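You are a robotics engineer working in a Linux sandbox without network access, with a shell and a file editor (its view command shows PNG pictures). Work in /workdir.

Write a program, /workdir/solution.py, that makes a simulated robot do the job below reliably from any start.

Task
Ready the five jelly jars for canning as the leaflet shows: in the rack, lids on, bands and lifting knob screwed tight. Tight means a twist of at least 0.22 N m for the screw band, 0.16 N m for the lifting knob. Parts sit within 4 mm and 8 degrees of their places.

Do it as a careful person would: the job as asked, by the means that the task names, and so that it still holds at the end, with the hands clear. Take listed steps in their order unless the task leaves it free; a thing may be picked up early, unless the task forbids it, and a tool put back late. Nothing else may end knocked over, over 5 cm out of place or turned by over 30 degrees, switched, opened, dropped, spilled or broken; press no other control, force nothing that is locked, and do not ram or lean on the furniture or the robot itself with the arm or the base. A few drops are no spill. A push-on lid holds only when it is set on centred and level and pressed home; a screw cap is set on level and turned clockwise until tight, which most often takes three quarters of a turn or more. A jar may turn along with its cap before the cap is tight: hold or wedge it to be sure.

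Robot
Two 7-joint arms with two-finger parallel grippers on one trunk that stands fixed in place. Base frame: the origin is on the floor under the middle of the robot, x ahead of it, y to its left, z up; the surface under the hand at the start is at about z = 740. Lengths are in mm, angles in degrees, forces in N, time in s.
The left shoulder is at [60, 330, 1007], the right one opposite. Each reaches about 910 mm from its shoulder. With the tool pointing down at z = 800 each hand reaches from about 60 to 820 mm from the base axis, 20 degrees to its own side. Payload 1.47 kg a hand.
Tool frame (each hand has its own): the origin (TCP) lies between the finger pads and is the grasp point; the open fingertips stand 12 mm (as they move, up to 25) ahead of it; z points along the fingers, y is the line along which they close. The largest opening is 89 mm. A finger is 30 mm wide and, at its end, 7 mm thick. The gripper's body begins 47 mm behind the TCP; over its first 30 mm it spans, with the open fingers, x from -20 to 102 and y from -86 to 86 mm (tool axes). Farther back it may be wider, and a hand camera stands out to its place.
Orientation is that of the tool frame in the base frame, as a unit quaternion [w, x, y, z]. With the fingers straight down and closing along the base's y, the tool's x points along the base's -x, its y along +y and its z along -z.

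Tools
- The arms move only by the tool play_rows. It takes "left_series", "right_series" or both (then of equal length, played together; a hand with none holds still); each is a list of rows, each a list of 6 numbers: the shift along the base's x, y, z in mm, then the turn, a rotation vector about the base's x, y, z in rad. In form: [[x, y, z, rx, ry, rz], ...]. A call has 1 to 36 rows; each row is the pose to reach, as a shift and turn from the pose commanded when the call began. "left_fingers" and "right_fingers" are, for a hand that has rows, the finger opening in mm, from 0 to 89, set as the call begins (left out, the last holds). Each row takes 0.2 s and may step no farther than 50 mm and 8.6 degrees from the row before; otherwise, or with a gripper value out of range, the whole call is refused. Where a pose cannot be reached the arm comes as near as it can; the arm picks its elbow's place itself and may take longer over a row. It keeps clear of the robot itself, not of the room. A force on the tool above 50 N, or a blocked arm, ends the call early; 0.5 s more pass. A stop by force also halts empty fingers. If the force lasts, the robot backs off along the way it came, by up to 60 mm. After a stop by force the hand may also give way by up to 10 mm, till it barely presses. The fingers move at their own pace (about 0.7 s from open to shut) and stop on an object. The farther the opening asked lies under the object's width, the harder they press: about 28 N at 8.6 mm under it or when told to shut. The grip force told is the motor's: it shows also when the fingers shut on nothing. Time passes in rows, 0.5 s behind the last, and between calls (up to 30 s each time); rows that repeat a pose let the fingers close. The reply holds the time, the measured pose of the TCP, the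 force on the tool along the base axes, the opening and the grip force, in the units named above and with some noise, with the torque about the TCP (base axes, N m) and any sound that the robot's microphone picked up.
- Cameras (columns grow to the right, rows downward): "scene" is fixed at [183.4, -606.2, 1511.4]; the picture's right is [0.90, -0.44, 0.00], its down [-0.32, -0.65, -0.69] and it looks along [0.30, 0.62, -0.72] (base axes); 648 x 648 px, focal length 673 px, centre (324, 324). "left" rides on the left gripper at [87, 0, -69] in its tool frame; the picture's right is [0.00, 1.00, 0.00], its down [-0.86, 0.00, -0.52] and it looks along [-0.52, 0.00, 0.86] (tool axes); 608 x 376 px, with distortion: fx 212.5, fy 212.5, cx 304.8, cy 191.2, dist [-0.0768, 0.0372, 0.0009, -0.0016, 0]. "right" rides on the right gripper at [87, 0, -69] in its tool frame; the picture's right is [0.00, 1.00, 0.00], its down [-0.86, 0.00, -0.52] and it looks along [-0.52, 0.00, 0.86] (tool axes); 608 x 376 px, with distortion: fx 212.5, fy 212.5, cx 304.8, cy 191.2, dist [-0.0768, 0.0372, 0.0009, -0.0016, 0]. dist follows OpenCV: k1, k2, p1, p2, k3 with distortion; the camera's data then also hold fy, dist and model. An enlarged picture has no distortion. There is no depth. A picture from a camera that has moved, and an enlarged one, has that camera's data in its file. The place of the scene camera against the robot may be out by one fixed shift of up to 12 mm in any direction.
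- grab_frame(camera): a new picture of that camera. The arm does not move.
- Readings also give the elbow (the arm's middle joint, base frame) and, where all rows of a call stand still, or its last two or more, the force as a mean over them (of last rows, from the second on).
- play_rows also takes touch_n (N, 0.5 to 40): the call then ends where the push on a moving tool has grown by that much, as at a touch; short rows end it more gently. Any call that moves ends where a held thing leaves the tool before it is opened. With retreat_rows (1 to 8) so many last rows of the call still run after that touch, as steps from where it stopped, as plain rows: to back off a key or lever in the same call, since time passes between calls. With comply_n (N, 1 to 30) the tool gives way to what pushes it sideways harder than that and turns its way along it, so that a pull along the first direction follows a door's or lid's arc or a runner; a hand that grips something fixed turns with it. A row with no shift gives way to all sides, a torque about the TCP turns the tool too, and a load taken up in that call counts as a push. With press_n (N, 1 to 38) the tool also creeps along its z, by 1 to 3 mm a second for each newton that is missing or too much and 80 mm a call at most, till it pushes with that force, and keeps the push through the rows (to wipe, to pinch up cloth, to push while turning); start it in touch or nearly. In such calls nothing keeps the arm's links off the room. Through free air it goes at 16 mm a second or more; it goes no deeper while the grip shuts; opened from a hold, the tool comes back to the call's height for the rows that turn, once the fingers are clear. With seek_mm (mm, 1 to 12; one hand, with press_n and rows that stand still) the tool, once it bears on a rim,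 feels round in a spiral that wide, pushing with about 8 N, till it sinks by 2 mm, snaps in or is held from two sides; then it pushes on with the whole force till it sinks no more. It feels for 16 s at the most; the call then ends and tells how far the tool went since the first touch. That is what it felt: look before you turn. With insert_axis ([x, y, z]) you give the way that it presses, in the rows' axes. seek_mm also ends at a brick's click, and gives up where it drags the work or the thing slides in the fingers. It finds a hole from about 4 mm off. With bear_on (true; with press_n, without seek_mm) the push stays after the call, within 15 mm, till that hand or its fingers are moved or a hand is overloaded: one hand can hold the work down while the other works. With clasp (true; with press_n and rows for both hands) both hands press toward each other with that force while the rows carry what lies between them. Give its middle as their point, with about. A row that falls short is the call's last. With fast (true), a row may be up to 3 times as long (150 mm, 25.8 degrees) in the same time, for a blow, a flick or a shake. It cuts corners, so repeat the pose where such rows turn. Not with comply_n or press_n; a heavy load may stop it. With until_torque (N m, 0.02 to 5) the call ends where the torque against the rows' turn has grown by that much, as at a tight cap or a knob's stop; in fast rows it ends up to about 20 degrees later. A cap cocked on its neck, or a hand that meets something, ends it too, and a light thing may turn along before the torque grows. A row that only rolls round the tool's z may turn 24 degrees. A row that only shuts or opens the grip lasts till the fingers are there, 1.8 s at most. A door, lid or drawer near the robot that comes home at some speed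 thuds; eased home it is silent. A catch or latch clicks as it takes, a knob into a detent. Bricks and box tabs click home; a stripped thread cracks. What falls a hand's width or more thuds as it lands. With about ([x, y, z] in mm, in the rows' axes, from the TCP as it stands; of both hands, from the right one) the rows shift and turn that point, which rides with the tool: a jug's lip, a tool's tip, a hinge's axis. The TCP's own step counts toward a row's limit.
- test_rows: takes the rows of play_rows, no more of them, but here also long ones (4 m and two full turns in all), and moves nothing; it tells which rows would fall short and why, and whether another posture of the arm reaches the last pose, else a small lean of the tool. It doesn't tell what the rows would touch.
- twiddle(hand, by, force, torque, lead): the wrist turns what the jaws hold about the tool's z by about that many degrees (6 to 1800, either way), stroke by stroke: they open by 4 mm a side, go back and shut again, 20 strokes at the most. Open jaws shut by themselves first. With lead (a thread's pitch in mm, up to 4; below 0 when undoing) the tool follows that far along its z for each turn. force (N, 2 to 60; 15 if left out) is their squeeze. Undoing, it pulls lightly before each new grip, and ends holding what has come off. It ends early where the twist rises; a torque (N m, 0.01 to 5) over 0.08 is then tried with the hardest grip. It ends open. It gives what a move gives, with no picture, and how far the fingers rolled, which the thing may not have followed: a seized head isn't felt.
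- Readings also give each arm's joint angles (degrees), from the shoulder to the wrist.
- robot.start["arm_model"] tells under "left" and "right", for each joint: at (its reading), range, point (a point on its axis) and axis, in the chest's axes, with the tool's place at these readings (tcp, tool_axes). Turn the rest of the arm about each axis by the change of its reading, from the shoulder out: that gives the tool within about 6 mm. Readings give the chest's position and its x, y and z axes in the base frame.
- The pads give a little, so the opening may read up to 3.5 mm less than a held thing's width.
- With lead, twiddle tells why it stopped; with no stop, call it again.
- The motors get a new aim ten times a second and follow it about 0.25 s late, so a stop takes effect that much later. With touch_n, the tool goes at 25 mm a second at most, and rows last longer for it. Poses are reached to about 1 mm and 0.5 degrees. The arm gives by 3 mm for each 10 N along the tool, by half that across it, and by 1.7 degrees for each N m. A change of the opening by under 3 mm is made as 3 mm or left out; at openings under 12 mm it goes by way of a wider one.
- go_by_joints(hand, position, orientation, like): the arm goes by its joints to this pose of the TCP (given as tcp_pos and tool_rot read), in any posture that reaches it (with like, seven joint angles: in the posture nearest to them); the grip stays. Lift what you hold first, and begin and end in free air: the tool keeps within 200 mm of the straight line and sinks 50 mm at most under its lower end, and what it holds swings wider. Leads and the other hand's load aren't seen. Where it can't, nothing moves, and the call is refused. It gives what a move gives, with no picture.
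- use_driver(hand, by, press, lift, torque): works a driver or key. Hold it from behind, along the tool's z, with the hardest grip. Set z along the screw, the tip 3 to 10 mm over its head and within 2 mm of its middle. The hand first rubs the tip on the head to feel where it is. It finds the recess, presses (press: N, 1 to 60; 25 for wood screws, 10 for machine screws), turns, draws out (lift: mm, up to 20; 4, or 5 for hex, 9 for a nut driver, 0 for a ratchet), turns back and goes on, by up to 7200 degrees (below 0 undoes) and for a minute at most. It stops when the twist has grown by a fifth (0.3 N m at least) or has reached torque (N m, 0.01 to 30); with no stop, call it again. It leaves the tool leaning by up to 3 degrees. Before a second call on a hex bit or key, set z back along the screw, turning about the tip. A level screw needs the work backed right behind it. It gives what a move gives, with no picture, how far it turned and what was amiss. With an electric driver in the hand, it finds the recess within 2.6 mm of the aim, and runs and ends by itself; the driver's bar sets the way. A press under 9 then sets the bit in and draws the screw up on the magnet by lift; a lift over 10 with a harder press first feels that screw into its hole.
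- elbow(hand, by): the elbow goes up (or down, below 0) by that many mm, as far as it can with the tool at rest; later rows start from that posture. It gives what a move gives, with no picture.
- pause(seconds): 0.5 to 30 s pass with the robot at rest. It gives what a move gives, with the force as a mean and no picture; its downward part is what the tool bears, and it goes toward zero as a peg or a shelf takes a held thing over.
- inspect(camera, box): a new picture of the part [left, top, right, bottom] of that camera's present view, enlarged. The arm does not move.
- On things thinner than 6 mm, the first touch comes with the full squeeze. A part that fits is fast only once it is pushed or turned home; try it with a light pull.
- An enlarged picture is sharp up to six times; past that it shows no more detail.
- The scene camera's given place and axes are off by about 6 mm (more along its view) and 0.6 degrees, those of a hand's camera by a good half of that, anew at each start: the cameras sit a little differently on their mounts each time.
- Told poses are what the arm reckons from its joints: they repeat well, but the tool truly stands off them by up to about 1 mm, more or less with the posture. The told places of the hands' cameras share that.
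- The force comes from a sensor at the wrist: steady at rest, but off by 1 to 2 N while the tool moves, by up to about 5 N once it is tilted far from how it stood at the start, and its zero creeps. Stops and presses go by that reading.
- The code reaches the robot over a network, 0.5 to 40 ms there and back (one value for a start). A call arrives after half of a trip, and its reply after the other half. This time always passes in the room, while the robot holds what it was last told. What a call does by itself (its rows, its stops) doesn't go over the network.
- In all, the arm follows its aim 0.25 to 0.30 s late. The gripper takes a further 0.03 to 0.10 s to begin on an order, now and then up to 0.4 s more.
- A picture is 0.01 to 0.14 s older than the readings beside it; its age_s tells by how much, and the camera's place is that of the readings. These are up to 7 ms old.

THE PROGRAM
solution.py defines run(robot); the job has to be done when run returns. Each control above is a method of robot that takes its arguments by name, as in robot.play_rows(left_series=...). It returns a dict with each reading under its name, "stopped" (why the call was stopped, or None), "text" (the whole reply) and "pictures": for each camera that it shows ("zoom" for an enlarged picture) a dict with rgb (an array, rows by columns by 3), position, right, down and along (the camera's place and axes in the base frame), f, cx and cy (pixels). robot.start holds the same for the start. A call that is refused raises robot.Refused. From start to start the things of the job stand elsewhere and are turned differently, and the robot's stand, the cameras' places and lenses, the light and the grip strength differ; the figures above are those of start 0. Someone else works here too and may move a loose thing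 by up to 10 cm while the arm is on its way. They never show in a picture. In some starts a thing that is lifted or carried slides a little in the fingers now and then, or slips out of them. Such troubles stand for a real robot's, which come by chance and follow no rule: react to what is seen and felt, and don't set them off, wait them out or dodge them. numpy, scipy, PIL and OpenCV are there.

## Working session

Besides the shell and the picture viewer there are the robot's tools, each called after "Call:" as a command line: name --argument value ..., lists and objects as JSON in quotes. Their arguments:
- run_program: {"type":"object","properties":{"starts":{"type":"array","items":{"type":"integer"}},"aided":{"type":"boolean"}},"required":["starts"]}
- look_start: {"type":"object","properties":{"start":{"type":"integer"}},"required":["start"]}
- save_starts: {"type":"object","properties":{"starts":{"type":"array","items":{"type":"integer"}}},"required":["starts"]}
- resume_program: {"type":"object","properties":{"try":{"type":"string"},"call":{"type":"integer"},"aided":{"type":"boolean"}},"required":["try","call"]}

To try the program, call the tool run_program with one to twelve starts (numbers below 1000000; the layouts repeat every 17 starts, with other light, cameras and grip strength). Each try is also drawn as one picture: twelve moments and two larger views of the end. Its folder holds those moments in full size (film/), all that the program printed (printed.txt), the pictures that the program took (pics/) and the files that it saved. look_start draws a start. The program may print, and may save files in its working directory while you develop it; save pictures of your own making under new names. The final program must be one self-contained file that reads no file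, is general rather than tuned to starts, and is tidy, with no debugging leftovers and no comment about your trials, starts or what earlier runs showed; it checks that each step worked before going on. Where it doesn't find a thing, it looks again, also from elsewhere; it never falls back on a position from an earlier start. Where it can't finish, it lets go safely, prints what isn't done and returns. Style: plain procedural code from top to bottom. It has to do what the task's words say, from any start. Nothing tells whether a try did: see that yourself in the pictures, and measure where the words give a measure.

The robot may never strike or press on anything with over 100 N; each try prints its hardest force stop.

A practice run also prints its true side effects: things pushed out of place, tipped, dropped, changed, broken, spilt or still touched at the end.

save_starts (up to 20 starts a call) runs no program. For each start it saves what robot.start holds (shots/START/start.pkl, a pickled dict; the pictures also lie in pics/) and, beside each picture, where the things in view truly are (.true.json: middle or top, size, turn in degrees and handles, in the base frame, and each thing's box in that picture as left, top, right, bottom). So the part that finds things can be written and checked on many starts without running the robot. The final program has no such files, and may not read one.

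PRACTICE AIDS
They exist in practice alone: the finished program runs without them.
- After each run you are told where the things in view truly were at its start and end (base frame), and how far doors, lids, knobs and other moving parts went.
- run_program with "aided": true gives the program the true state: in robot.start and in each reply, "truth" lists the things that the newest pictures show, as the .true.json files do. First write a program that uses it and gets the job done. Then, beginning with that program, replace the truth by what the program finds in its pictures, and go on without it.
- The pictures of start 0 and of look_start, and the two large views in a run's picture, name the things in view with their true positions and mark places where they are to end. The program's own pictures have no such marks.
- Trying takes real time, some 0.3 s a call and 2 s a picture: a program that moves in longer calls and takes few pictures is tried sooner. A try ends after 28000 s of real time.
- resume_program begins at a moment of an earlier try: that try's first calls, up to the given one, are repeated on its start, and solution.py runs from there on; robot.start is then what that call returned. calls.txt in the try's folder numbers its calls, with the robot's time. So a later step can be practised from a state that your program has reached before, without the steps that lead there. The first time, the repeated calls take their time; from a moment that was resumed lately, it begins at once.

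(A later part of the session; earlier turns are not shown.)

View /workdir/tmp/m.png

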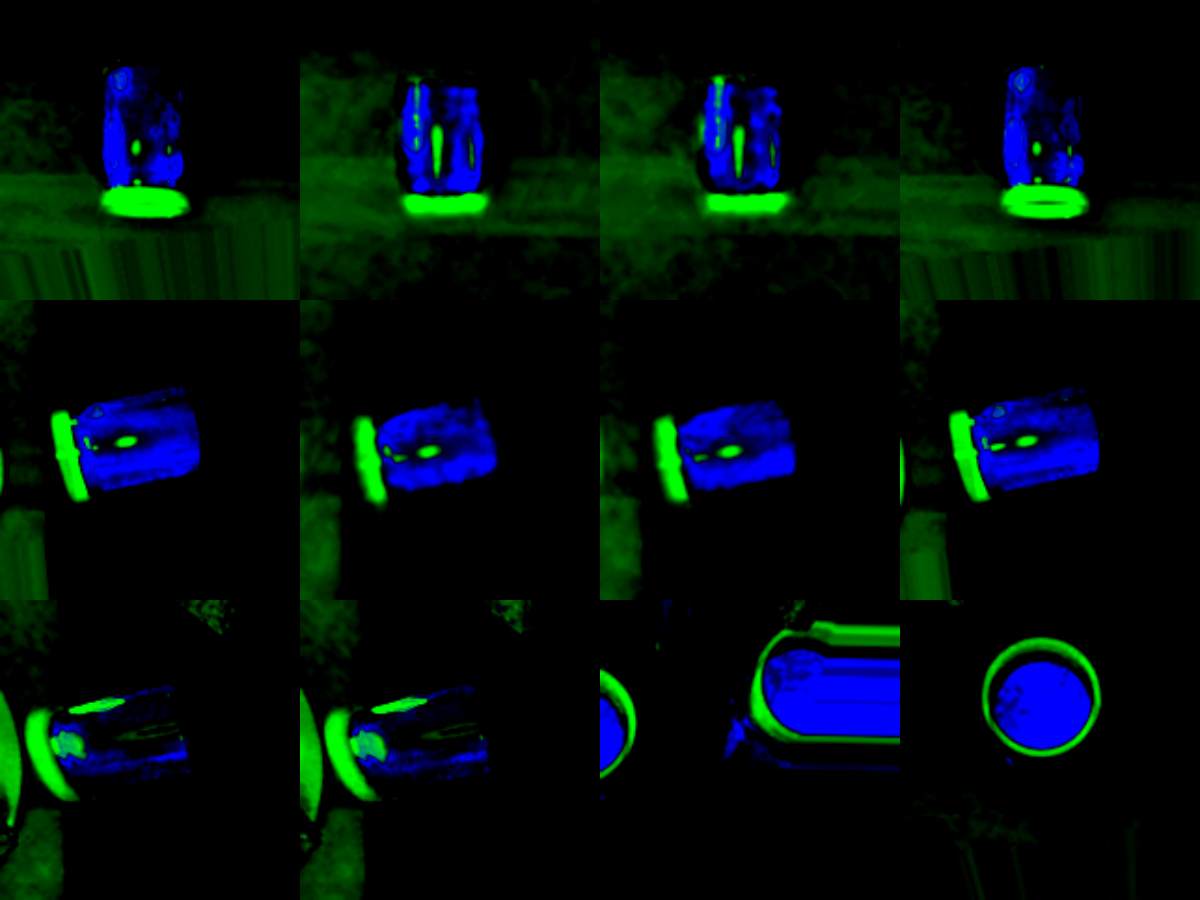

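```bash
cd /workdir; ls src dev runs | head -120; wc -l src/*.py; cat src/a_head.py src/b_cam.py src/c_rack.py
```

```text
dev:
ba.py
base.py
collect1.py
kin.py
lib.py
mk.sh
mont.py
res.sh
show.py
t_col.py
t_face.py
t_hold.py
t_jelly.py
t_knobtiles.py
t_kshape.py
t_kv.py
t_leaf.py
t_meas.py
t_plan.py
t_rack.py
t_radii.py
t_rims.py
t_spot.py
t_tiles.py
t_up.py
t_up2.py
t_up3.py
t_x.py
vis0.py
x_knobviews.py
x_turn.py
z_dev.py

runs:
002_start1
003_start4
004_start4
005_start4
006_start4
007_start4
008_start4
009_start4
010_start4
011_start4
012_start4
013_start4
014_start4
015_start4
016_start4
017_start4
018_start4
019_start4
020_start4
021_start4
022_start18
022_start24
022_start25
023_start17
023_start19
023_start20
023_start22
023_start23
023_start26
023_start27
023_start29
023_start30
023_start33
024_start4
024_start7
024_start8
025_start4
025_start7
026_start4
027_start4
028_start1
028_start13
028_start25
028_start6
028_start7
028_start8
029_start1
030_start1
031_start34
031_start35
031_start36
031_start37
031_start39
031_start40
031_start41
031_start42
031_start43
031_start44
031_start47
031_start50

src:
a_head.py
b_cam.py
c_rack.py
d_spot.py
e_rims.py
f_knob.py
g_move.py
h_plan.py
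i_find.py
j_carry.py
k_screw.py
y_run.py
   88 src/a_head.py
   76 src/b_cam.py
   82 src/c_rack.py
   86 src/d_spot.py
  123 src/e_rims.py
   70 src/f_knob.py
  189 src/g_move.py
  114 src/h_plan.py
  142 src/i_find.py
  175 src/j_carry.py
  248 src/k_screw.py
   63 src/y_run.py
 1456 total
"""Readies five jelly jars for canning: jars into the rack, lids on, bands and knob screwed tight.

Lengths are in mm and angles in degrees, in the robot's base frame. A part's pose is the middle of
its top face and its upward axis.
"""
import contextlib
import functools
import itertools

import cv2
import numpy as np
from scipy import ndimage
from scipy.optimize import least_squares, linear_sum_assignment
from scipy.spatial.transform import Rotation

SIDE = {"left": 1, "right": -1}
UP = np.array([0.0, 0.0, 1.0])

TABLE_MIDDLE, TABLE_HALF = (620.0, 40.0), (340.0, 680.0)  # the part of the room that is searched

# The rack, with heights above the table.
PLATE, CUP_TOP, POST_TOP = 6.0, 28.0, 119.0
PLATE_RADIUS, CUP_CIRCLE = 108.0, 73.0
HOLE_RINGS = [(16.58, 10), (33.28, 15), (54.08, 25), (72.86, 30), (91.62, 40)]
HOLES = np.concatenate([-r * np.exp(2j * np.pi * np.arange(n) / n) for r, n in HOLE_RINGS])

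# The parts: width and height, and how high their tops stand above the table when they are
# laid out on a board or peg, when they are set in their places, and when they are screwed home.
SIZE = {"jar": (55.0, 72.0), "lid": (50.0, 5.0), "band": (58.0, 15.0), "knob": (40.0, 35.5)}
LAID_OUT = {"jar": 79.0, "lid": 26.0, "band": 22.0, "knob": 42.5}
PLACED = {"jar": 78.0, "lid": 80.0, "band": 88.0, "knob": 149.5}
SCREWED = {"band": 83.0, "knob": 140.5}
LAYERS = ["jar", "lid", "band"]

now = {}          # the newest readings
cameras = {}      # per hand: its camera, and how that sits on it
world = {"table": 740.0, "hand": "left"}
loose = []        # the parts that still lie about
held = {}         # the part in the fingers, with its pose in the tool frame
stands = []       # the tops of the pegs that lids were taken from
vacated = []      # level places on the table or a board that parts were taken from
filled = [0] * 5  # per cup: how many of the layers it holds
tight = set()     # the cups whose bands are tight, and "knob" once that is


class Trouble(Exception):
    """A step did not work."""


# ---------------------------------------------------------------- geometry

def turned(axis, degrees):
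    return Rotation.from_rotvec(np.radians(degrees) * np.asarray(axis, float)).as_matrix()


def unit(vector):
    return np.asarray(vector, float) / np.linalg.norm(vector)


def towards(degrees):
    return np.array([np.cos(np.radians(degrees)), np.sin(np.radians(degrees)), 0.0])


def bearing(vector):
    return float(np.degrees(np.arctan2(vector[1], vector[0])))


def apart(a, b):
    """The level distance between two points."""
    return float(np.hypot(a[0] - b[0], a[1] - b[1]))


def at_height(point, z):
    return np.array([point[0], point[1], z], float)


def angle_between(a, b):
    return float(np.degrees(np.arccos(np.clip(np.dot(a, b), -1, 1))))


def nearest_angle(angle, to, period=360):
    return (angle - to + period / 2) % period - period / 2 + to


def tipping(a, b):
    """The shortest turn that takes direction a to direction b."""
    normal = np.cross(a, b)
    return turned(normal / (np.linalg.norm(normal) + 1e-12), angle_between(a, b))


# ---------------------------------------------------------------- cameras

def camera_pose(view, mount=None):
    shift, twist = cameras[view["hand"]]["mount"] if mount is None else mount
    return view["tcp"] + view["tool"] @ shift, view["axes"] @ Rotation.from_rotvec(twist).as_matrix()


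def project(view, points, mount=None):
    origin, axes = camera_pose(view, mount)
    local = (points - origin) @ axes
    return view["middle"] + view["f"] * local[..., :2] / np.maximum(local[..., 2:], 1.0)


def sample(image, pixels):
    pixels = pixels.astype(np.float32)
    return cv2.remap(image, pixels[..., 0], pixels[..., 1], cv2.INTER_LINEAR, borderMode=cv2.BORDER_REPLICATE)


def visible(view, points):
    """Which points lie in the picture and are not hidden by the hand that carries the camera."""
    pixels = project(view, points)
    height, width = view["rgb"].shape[:2]
    seen = ((pixels > 1) & (pixels < [width - 2, height - 2])).all(-1)
    eye = cameras[view["hand"]]["mount"][0]
    ray = (points - view["tcp"]) @ view["tool"] - eye
    tip = finger_reach(view["gap"]) + 2
    for face in (16.0, 0.0, -16.0):
        share = (face - eye[0]) / np.minimum(ray[..., 0], -1e-6)
        y, z = np.abs(eye[1] + share * ray[..., 1]), eye[2] + share * ray[..., 2]
        inner = view["gap"] / 2 - 1.5
        finger = (z < tip) & (y > inner) & (y < inner + 20 + 0.6 * (tip - z))
        seen &= ~((share < 1) & (finger | (z < -42)))
    return seen


def finger_reach(gap):
    """How far the fingertips stand ahead of the TCP at this opening."""
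    return float(np.interp(gap, [0, 20, 40, 50, 58, 66, 75, 89], [24.1, 25, 24.1, 22.8, 21.3, 19.6, 17.1, 12.2]))


def level_grid(middle, half, step):
    xs, ys = (middle[k] + np.arange(-half[k], half[k] + step / 2, step) for k in (0, 1))
    return np.stack(np.broadcast_arrays(xs[:, None], ys[None, :], float(middle[2])), -1)


def offsets(radius, step):
    """A square of complex offsets that holds a circle of this radius."""
    line = np.arange(-np.ceil(radius / step), np.ceil(radius / step) + 1) * step
    return line[:, None] + 1j * line[None, :]


def spread(image, kernel):
    return cv2.filter2D(image.astype(np.float32), -1, kernel.astype(np.float32), borderType=cv2.BORDER_CONSTANT)


def mean_over(image, inner, outer, step):
    distance = np.abs(offsets(outer, step))
    kernel = (distance >= inner) & (distance <= outer)
    return spread(image, kernel / kernel.sum())


def edge_field(flat, seen):
    """Edge directions as doubled angles, of length near 1 on clear edges, whichever side is brighter."""
    logs = cv2.GaussianBlur(np.log(flat + 25), (0, 0), 0.7)
    slope = (np.gradient(logs, axis=0) + 1j * np.gradient(logs, axis=1))
    return (slope ** 2).sum(-1) / ((np.abs(slope) ** 2).sum(-1) + 0.05 ** 2) * seen


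def roundness(field, radius, step):
    """For each place, how well the edges form a circle of this radius about it (1 at best)."""
    offset = offsets(radius + 2 * step, step)
    weight = np.exp(-0.5 * ((np.abs(offset) - radius) / (0.6 * step)) ** 2)
    kernel = weight / weight.sum() * np.exp(2j * np.angle(offset))
    return spread(field.real, kernel.real) + spread(field.imag, kernel.imag)


# ---------------------------------------------------------------- seeing the rack

def rack_point(height, cup=None):
    """The point at this height above the table on the rack's axis, or on that of one of its cups."""
    x, y, _, angle = world["rack"]
    middle = np.array([x, y, world["table"] + height])
    return middle if cup is None else middle + CUP_CIRCLE * towards(angle + 72 * cup)


def hole_points(rack):
    x, y, z, angle = rack
    places = x + 1j * y + HOLES * np.exp(1j * np.radians(angle))
    return np.stack([places.real, places.imag, np.full(len(places), z)], -1)


def spot_rack(views, middle, half):
    """The rough middle of the rack: a grey disc with a round edge. None if no view shows one."""
    step = 3.0
    grid = level_grid(at_height(middle, world["table"] + PLATE), half, step)
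    maps = []
    for view in views:
        flat, seen = sample(view["rgb"], project(view, grid)), visible(view, grid)
        rim = ndimage.maximum_filter(roundness(edge_field(flat, seen), PLATE_RADIUS, step), 3)
        grey = (flat[..., 2] + 5 > 0.72 * (flat[..., 0] + 5)) & seen
        maps.append(np.maximum(rim, 0) * mean_over(grey, 0, 100, step))
    score = ndimage.gaussian_filter(np.sum(maps, 0), 1)
    return grid[np.unravel_index(score.argmax(), score.shape)] if score.max() > 0.1 else None


def match_holes(view, middle):
    """Pairs the dark dots near this point with the plate's holes: pixels, hole numbers and rack pose."""
    step, z = 0.5, world["table"] + PLATE
    grid = level_grid(at_height(middle, z), (120, 120), step)
    grey = cv2.GaussianBlur(sample(view["rgb"], project(view, grid)).mean(-1), (0, 0), 1.0)
    dark = cv2.morphologyEx(grey, cv2.MORPH_BLACKHAT, cv2.getStructuringElement(cv2.MORPH_ELLIPSE, (19, 19)))
    dark = dark / (grey + dark + 5) * visible(view, grid)
    labels, _ = ndimage.label((dark > 0.1) & (dark > 0.5 * ndimage.maximum_filter(dark, 11)))
    dots = []
    for number, box in enumerate(ndimage.find_objects(labels), 1):
        blob = labels[box] == number
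        if 8 <= min(blob.shape) and max(blob.shape) <= 14 and blob.mean() > 0.66 and np.ptp(blob.shape) <= 2:
            row, column = ndimage.center_of_mass(blob * dark[box])
            dots.append(grid[box[0].start, box[1].start] + step * np.array([row, column, 0]))
    if len(dots) < 15:
        return None
    dots = np.array(dots)
    places = dots[:, 0] + 1j * dots[:, 1]
    centres = middle[0] + 1j * middle[1] + offsets(16, 1.0).ravel()
    radii = np.array([radius for radius, _ in HOLE_RINGS])
    distances = np.abs(places[None] - centres[:, None])[..., None]
    votes = {scale: np.exp(-0.5 * ((distances - scale * radii) ** 2).min(-1)).sum(1)
             for scale in np.arange(0.95, 1.051, 0.0125)}
    scale = max(votes, key=lambda s: votes[s].max())
    centre = centres[votes[scale].argmax()]
    spins = scale * np.exp(1j * np.radians(np.arange(-36, 36, 0.5)))
    misses = np.abs(places[None, :, None] - centre - spins[:, None, None] * HOLES).min(-1)
    spin = spins[np.exp(-0.25 * misses ** 2).sum(1).argmax()]
    for limit in (2.5, 2.0, 1.5):
        misses = np.abs(places[:, None] - centre - spin * HOLES)
        good = misses.min(1) < limit
        if good.sum() < max(15, 0.6 * len(dots)):
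            return None
        numbers = misses.argmin(1)[good]
        spin, centre = np.polyfit(HOLES[numbers], places[good], 1)
    return project(view, dots[good]), numbers, np.array([centre.real, centre.imag, z, np.degrees(np.angle(spin))])


def fit_mount(sightings):
    """Fits a camera's mount and the rack's pose to the holes seen from several sides."""
    shift, twist = cameras[sightings[0][0]["hand"]]["mount"]
    first = sightings[0][1][2]
    fifths = [round((first[3] - match[2][3]) / 72) for _, match in sightings]

    def misses(q):
        return np.concatenate([
            project(view, hole_points(q[6:] - [0, 0, 0, 72 * fifth])[numbers], (q[:3], q[3:6])) - pixels
            for (view, (pixels, numbers, _)), fifth in zip(sightings, fifths)]).ravel()

    fit = least_squares(misses, np.r_[shift, twist, first], loss="soft_l1", f_scale=0.5, x_scale="jac")
    return (fit.x[:3], fit.x[3:6]), fit.x[6:], float(np.sqrt(np.mean(fit.fun ** 2)))
```

```bash
cd /workdir; cat src/d_spot.py src/e_rims.py src/f_knob.py
```

```text
# ---------------------------------------------------------------- spotting loose parts

SPOT_HEIGHT = {"jar": 69.0, "lid": 24.0, "band": 19.0, "knob": 27.0}


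def ramp(value, low, high):
    return np.clip((value - low) / (high - low), 0, 1)


def colours(flat):
    """How much each pixel looks like jelly, gold, bare metal, something without colour, or wood (0 to 1)."""
    red, green, blue = np.moveaxis(flat + 4, -1, 0)
    jelly = ramp(red / green, 1.15, 1.5) * ramp(blue / green, 0.85, 1.0)
    gold = ramp(blue / green, 0.62, 0.48) * ramp(green / red, 0.55, 0.65)
    metal = ramp(blue / red, 0.68, 0.8) * ramp(green / red, 0.8, 0.88) * ramp(green, 45, 75)
    plain = ramp((blue + 15) / (red + 15), 0.62, 0.78) * ramp((green + 15) / (red + 15), 0.65, 0.8)
    wood = ramp(blue / red, 0.8, 0.7) * ramp(red, 40, 70) * (1 - jelly) * (1 - gold)
    return {"jelly": jelly, "gold": gold, "metal": metal, "plain": plain, "wood": wood}


def likeness(kind, flat, seen, step):
    """For each place in a levelled picture, how much it looks like the top of such a part."""
    colour, field = colours(flat), edge_field(flat, seen)

    def circle(radius):
        return ndimage.maximum_filter(np.maximum(roundness(field, radius, step), 0), 3)

    if kind == "jar":
        return mean_over(colour["jelly"], 0, 18, step) * (0.2 + circle(21) + circle(25)) / 1.4
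    if kind == "lid":
        return mean_over(colour["metal"], 0, 21, step) * mean_over(1 - colour["metal"], 29, 35, step) * circle(25)
    if kind == "band":
        glare = ramp(flat[..., 1], 200, 240)
        ring = mean_over(np.maximum(colour["gold"], glare), 21, 28, step)
        return ring * (1 - mean_over(np.maximum(colour["jelly"], glare), 0, 15, step)) * (circle(29) + circle(20)) / 1.6
    red = mean_over(flat[..., 0], 0, 5, step)
    around = np.sort([np.roll(red, np.round(30 / step * towards(a)[:2]).astype(int), (0, 1))
                      for a in range(0, 360, 45)], 0)
    darker = ramp(mean_over(flat[..., 0], 0, 16, step) / (around[2] + 1), 0.9, 0.6)
    return mean_over(colour["plain"], 0, 16, step) * darker * ramp(mean_over(colour["wood"], 24, 34, step), 0.4, 0.7)


def spot(kind, views, middle, half):
    """Rough places of such parts as the views agree on them, best first, as (score, top) pairs."""
    step = 2.0
    grid = level_grid(at_height(middle, world["table"] + SPOT_HEIGHT[kind]), half, step)
    total, weights = 0.0, 0.15
    for view in views:
        seen = visible(view, grid)
        ray = grid - camera_pose(view)[0]
        weight = ramp(mean_over(seen, 0, 30, step), 0.7, 1.0) * ray[..., 2] ** 2 / (ray ** 2).sum(-1)
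        score = likeness(kind, sample(view["rgb"], project(view, grid)), seen, step)
        total, weights = total + weight * ndimage.maximum_filter(score, 3), weights + weight
    score = ndimage.gaussian_filter(total / weights, 1.5)
    peaks = (score == ndimage.maximum_filter(score, 35)) & (score > 0.05)
    return sorted(zip(score[peaks], grid[peaks]), key=lambda peak: -peak[0])


def spot_leaflet(views):
    """The foot line of the leaflet behind the rack, as x over y; far away where there is no leaflet."""
    grid = level_grid(rack_point(0) + [330, 0, 0], (210, 330), 6.0)
    pallor, count = 0.0, 1e-3
    for view in views:
        flat, seen = sample(view["rgb"], project(view, grid)), visible(view, grid)
        pallor, count = pallor + seen * (flat[..., 2] + 4) / (flat[..., 0] + 4), count + seen
    pallor = ndimage.median_filter(pallor / count, 5)
    sheet = ndimage.binary_opening(pallor > 1.2 * np.median(pallor[:6]), np.ones((8, 16)))
    foot = np.where(sheet.any(0), grid[sheet.argmax(0), 0, 0], 5000.0)
    return grid[0, :, 1], ndimage.minimum_filter1d(foot, 9)


def spot_bare_places(views):
    """Places around the rack that show no edge of a board or of any thing, the barest first."""
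    step = 4.0
    grid = level_grid(rack_point(3), (160, 480), step)
    slopes = []
    for view in views:
        logs = cv2.GaussianBlur(np.log(sample(view["rgb"], project(view, grid)) + 25), (0, 0), 0.8)
        slope = ndimage.maximum_filter(np.hypot(*np.gradient(logs, axis=(0, 1))).max(-1), 3)
        slopes.append(np.ma.array(slope, mask=~ndimage.binary_erosion(visible(view, grid), iterations=3)))
    rough = np.ma.median(np.ma.stack(slopes), 0).filled(1.0)
    rough = ndimage.maximum_filter(rough, footprint=np.abs(offsets(44, step)) <= 44, mode="constant", cval=1.0)
    rough, places = rough[::5, ::5].ravel(), grid[::5, ::5].reshape(-1, 3)
    return rough, places


# ---------------------------------------------------------------- measuring round parts

# The circles that a part shows, as (radius, depth below its top, weight). A jar's third one is the jelly.
RIMS = {"jar": ((24.55, 0, 0.3), (21.35, 0, 0.2), (21.25, 8.8, 0.5)),
        "lid": ((24.1, 0, 1.0),),
        "band": ((29.0, 0, 0.5), (20.3, 0, 0.5)),
        "upturned lid": ((24.6, 3, 0.5), (20.7, 3, 0.5)),
        "upturned band": ((28.7, 0, 0.35), (26.2, 1.5, 0.25), (20.3, 14, 0.4))}


def in_plane(middle, axis, places):
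    """Points of the plane square to this axis, given as complex offsets from its middle."""
    u, v, _ = tipping(UP, axis).T
    return middle + places.real[..., None] * u + places.imag[..., None] * v


def axes_around(axis, *tilts):
    """This axis, and others all round it at these angles."""
    frame = tipping(UP, axis)
    return [axis] + [frame @ turned(towards(a), tilt) @ UP
                     for tilt in tilts for a in np.linspace(0, 360, int(tilt), endpoint=False)]


def search_rims(kind, view, top, axes, within, rises):
    """The few poses near this one at which the edges in the picture best form the part's circles."""
    pixels_per_mm = view["f"] / np.linalg.norm(top - camera_pose(view)[0])
    soft = cv2.GaussianBlur(view["rgb"], (0, 0), 0.3 * pixels_per_mm)
    square = offsets(within + RIMS[kind][0][0] + 3, 1.0)
    seen = visible(view, in_plane(top, axes[0], square))
    poses = []
    for axis, rise in itertools.product(axes, rises):
        grid = in_plane(top + rise * axes[0], axis, square)
        fields = {depth: edge_field(sample(soft, project(view, grid - depth * axis)), seen)
                  for depth in {depth for _, depth, _ in RIMS[kind]}}
        score = sum(weight * roundness(fields[depth], radius, 1.0) for radius, depth, weight in RIMS[kind])
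        score = score * (np.abs(square) <= within) - 0.003 * angle_between(axis, axes[0])
        poses.append((score.max(), grid[np.unravel_index(score.argmax(), score.shape)], axis))
    return [pose[1:] for pose in sorted(poses, key=lambda pose: -pose[0])[:5]]


def edge_rays(view, middle, axis, radius, width, innermost):
    """Rays through the edge near each point of a circle, and how clear those edges are (0 to 1)."""
    spokes = np.exp(1j * np.radians(np.arange(0, 360, 2.0)))
    across = np.arange(-width - 0.8, width + 0.81, 0.1)
    points = in_plane(middle, axis, spokes[:, None] * (radius + across))
    profile = np.sqrt(sample(view["rgb"], project(view, points)) + 10)
    slope = np.linalg.norm(ndimage.gaussian_filter(profile, (1, 2, 0), (0, 1, 0), mode="nearest"), axis=-1)
    crests = slope * (slope == ndimage.maximum_filter1d(slope, 5, axis=1)) * (np.abs(across) <= width)
    if innermost:
        best = (crests > np.maximum(0.04, 0.3 * crests.max(1, keepdims=True))).argmax(1)
    else:
        best = (crests * np.exp(-(across / width) ** 2)).argmax(1)
    pick = (np.arange(len(spokes)), best)
    return points[pick] - camera_pose(view)[0], ramp(crests[pick], 0.02, 0.08) * visible(view, points[pick])


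def trace_rims(kind, view, top, axis, level):
    """Refines a pose on the edges, if level then only sideways. First gives the share of the circles found."""
    frame, origin = tipping(UP, axis), camera_pose(view)[0]
    q = first = np.r_[top, 0.0, 0.0]
    stiffness = [0.02, 0.02, 5, 200, 200] if level else [0.02, 0.02, 0.02, 0.5, 0.5]

    def circle(q, depth=0.0):
        axis = frame @ unit([q[3], q[4], 1.0])
        return q[:3] - depth * axis, axis

    def misses(q):
        rows = []
        for (radius, depth, _), (rays, clear) in zip(RIMS[kind], edges):
            middle, axis = circle(q, depth)
            hits = origin + rays * ((middle - origin) @ axis / (rays @ axis))[:, None]
            rows.append((np.linalg.norm(hits - middle, axis=1) - radius) * clear)
        return np.array(rows)

    def loss(q):
        return np.r_[0.25 * width * np.tanh(misses(q).ravel() / (0.25 * width)), stiffness * (q - first)]

    for width in (2.0, 1.5, 1.0, 1.0):
        edges = [edge_rays(view, *circle(q, depth), radius, width, kind == "lid") for radius, depth, _ in RIMS[kind]]
        q = least_squares(loss, q, x_scale=[1, 1, 1, 0.04, 0.04], max_nfev=15).x
    clear = np.array([clear for _, clear in edges])
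    found = np.mean(clear * (np.abs(misses(q)) < (0.6 if kind == "lid" else 0.4) * clear), 1)
    return float(found @ [weight for _, _, weight in RIMS[kind]]), *circle(q)


def measure(kind, view, top, within, axes=None, rises=(0,), least=0.5):
    """The exact pose of a jar, lid or band near this point, or None if the view shows no such part.

    Without axes to try, it is taken to stand level with its top at this height.
    """
    guesses = search_rims(kind, view, top, axes or [UP], within, rises)
    share, top, axis = max((trace_rims(kind, view, *guess, not axes) for guess in guesses), key=lambda fit: fit[0])
    return (top, axis) if share > least and not (kind == "lid" and open_jar(view, top)) else None


def open_jar(view, top):
    """Whether what looks like a lid here is the mouth of a jar."""
    face = sample(view["rgb"], project(view, in_plane(top - 4 * UP, UP, offsets(10, 1.0))))
    mouth = at_height(top, world["table"] + PLACED["jar"])
    return colours(face)["jelly"].mean() > 0.25 or abs(top[2] - mouth[2]) < 12 and bool(measure("jar", view, mouth, 8))


def measure_toppled(view, middle):
    """The pose of a jar that lies on its side near this point, seen from above; None if there is none."""
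    middle, square = at_height(middle, world["table"] + 31), offsets(48, 1.0)
    grid = in_plane(middle, UP, offsets(80, 1.0))
    flat = cv2.GaussianBlur(sample(view["rgb"], project(view, grid)), (0, 0), 0.7)
    red, green, blue = np.moveaxis(flat + 4, -1, 0)
    body = np.maximum(colours(flat)["jelly"], ramp(blue / green, 1.0, 1.2) * ramp(green, 160, 120))
    neck = ramp(green / red, 0.8, 0.95) * (1 - body)
    fits = []
    for way in range(0, 360, 3):
        place = square / np.exp(1j * np.radians(way))
        along, across = place.real, np.abs(place.imag)
        jelly = (np.abs(along + 2) < 30) & (across < 24.5)
        around = (np.abs(along + 2) < 38) & (across < 32) & ~jelly
        mouth = (np.abs(along - 34) < 4) & (across < 20)
        score = spread(body, jelly / jelly.sum() - around / around.sum()) + 0.3 * spread(neck, mouth / mouth.sum())
        fits.append((score.max(), way, grid[np.unravel_index(score.argmax(), score.shape)]))
    score, way, middle = max(fits, key=lambda fit: fit[0])
    return (middle + 36 * towards(way), towards(way)) if score > 0.65 else None


# ---------------------------------------------------------------- measuring the knob

def ring(radius, depth, angles):
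    return np.array([radius * towards(angle) - depth * UP for angle in angles])


# The corners of the knob's domed, eight-lobed head and of its stem, from the middle of its top.
LOBES = [45 * lobe + side for lobe in range(8) for side in (-2.5, 2.5)]
KNOB_PIECES = (np.concatenate([ring(*edge, LOBES) for edge in ((0, 0), (17, 4.3), (19.7, 6.3), (19.7, 17.3))]),
               np.concatenate([ring(11.6, depth, range(0, 360, 15)) for depth in (17.3, 35.5)]))
COMPASS = np.array([towards(angle)[:2] for angle in range(0, 360, 5)])


def dark_edges(view, middle):
    """Edge pixels near this point, their directions from dark to bright, and the pixels per mm there."""
    origin, axes = camera_pose(view)
    distance = (middle - origin) @ axes[:, 2]
    scale = view["f"] / distance
    logs = cv2.GaussianBlur(np.log(view["rgb"][..., 0] + 25), (0, 0), 0.3 * scale)
    down, right = (np.clip(1000 * scale * slope, -3e4, 3e4).astype(np.int16) for slope in np.gradient(logs))
    rows, columns = (index[::3] for index in np.nonzero(cv2.Canny(right, down, 60, 120, L2gradient=True)))
    pixels = np.stack([columns, rows], 1).astype(float)
    points = origin + distance * np.c_[(pixels - view["middle"]) / view["f"], np.ones(len(rows))] @ axes.T
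    keep = (np.linalg.norm(points - middle, axis=1) < 42) & visible(view, points[:, None])[:, 0]
    slopes = np.stack([right[rows, columns], down[rows, columns]], 1).astype(float)[keep]
    return pixels[keep], slopes / np.linalg.norm(slopes, axis=1, keepdims=True), scale


def outside_knob(view, top, frame, pixels):
    """How far these pixels lie outside the knob's outline, and the outward direction there."""
    beyond = np.array([pixels @ COMPASS.T - (project(view, top + piece @ frame.T) @ COMPASS.T).max(0)
                       for piece in KNOB_PIECES])
    nearer = beyond[beyond.max(2).argmin(0), np.arange(len(pixels))]
    return nearer.max(1), COMPASS[nearer.argmax(1)]


def trace_knob(views, edges, middle, frame, widths):
    """Refines the knob's pose on the edges. First gives the length of outline found in the poorest view."""
    q = first = np.r_[middle, 0.0, 0.0, 0.0]

    def place(q):
        spun = frame @ Rotation.from_rotvec(q[3:] / 20).as_matrix()
        return q[:3] + 16 * spun[:, 2], spun

    def near_outline(q, limit):
        for view, (pixels, slopes, scale) in zip(views, edges):
            distances, directions = outside_knob(view, *place(q), pixels)
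            yield view, pixels[(np.abs(distances) < limit * scale) & ((directions * slopes).sum(1) > 0.85)], scale

    def misses(q):
        rows = [outside_knob(view, *place(q), pixels)[0] / scale for view, pixels, scale in matched]
        return np.r_[np.concatenate(rows), 0.05 * (q - first)]

    for width in widths:
        matched = list(near_outline(q, width))
        q = least_squares(misses, q, loss="cauchy", f_scale=width / 4, max_nfev=6, diff_step=1e-5).x
    found = min(3 * len(pixels) / scale for _, pixels, scale in near_outline(q, 0.7))
    return found, *place(q)


def measure_knob(views, middle):
    """The pose of a standing, leaning or lying knob near this point, or None if not all views show it."""
    frames = [np.eye(3)] + [turned(towards(a), tilt) for tilt, step in ((25, 60), (67, 30)) for a in range(0, 360, step)]
    edges = [dark_edges(view, middle) for view in views]
    rough = sorted((trace_knob(views, edges, middle, frame, (9, 4)) for frame in frames), key=lambda fit: -fit[0])
    found, top, frame = max((trace_knob(views, edges, top - 16 * frame[:, 2], frame @ turned(UP, spin), (3, 1.5, 1))
                             for _, top, frame in rough[:3] for spin in (0, 15, 30)), key=lambda fit: fit[0])
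    return (top, frame[:, 2]) if found > 55 else None
```

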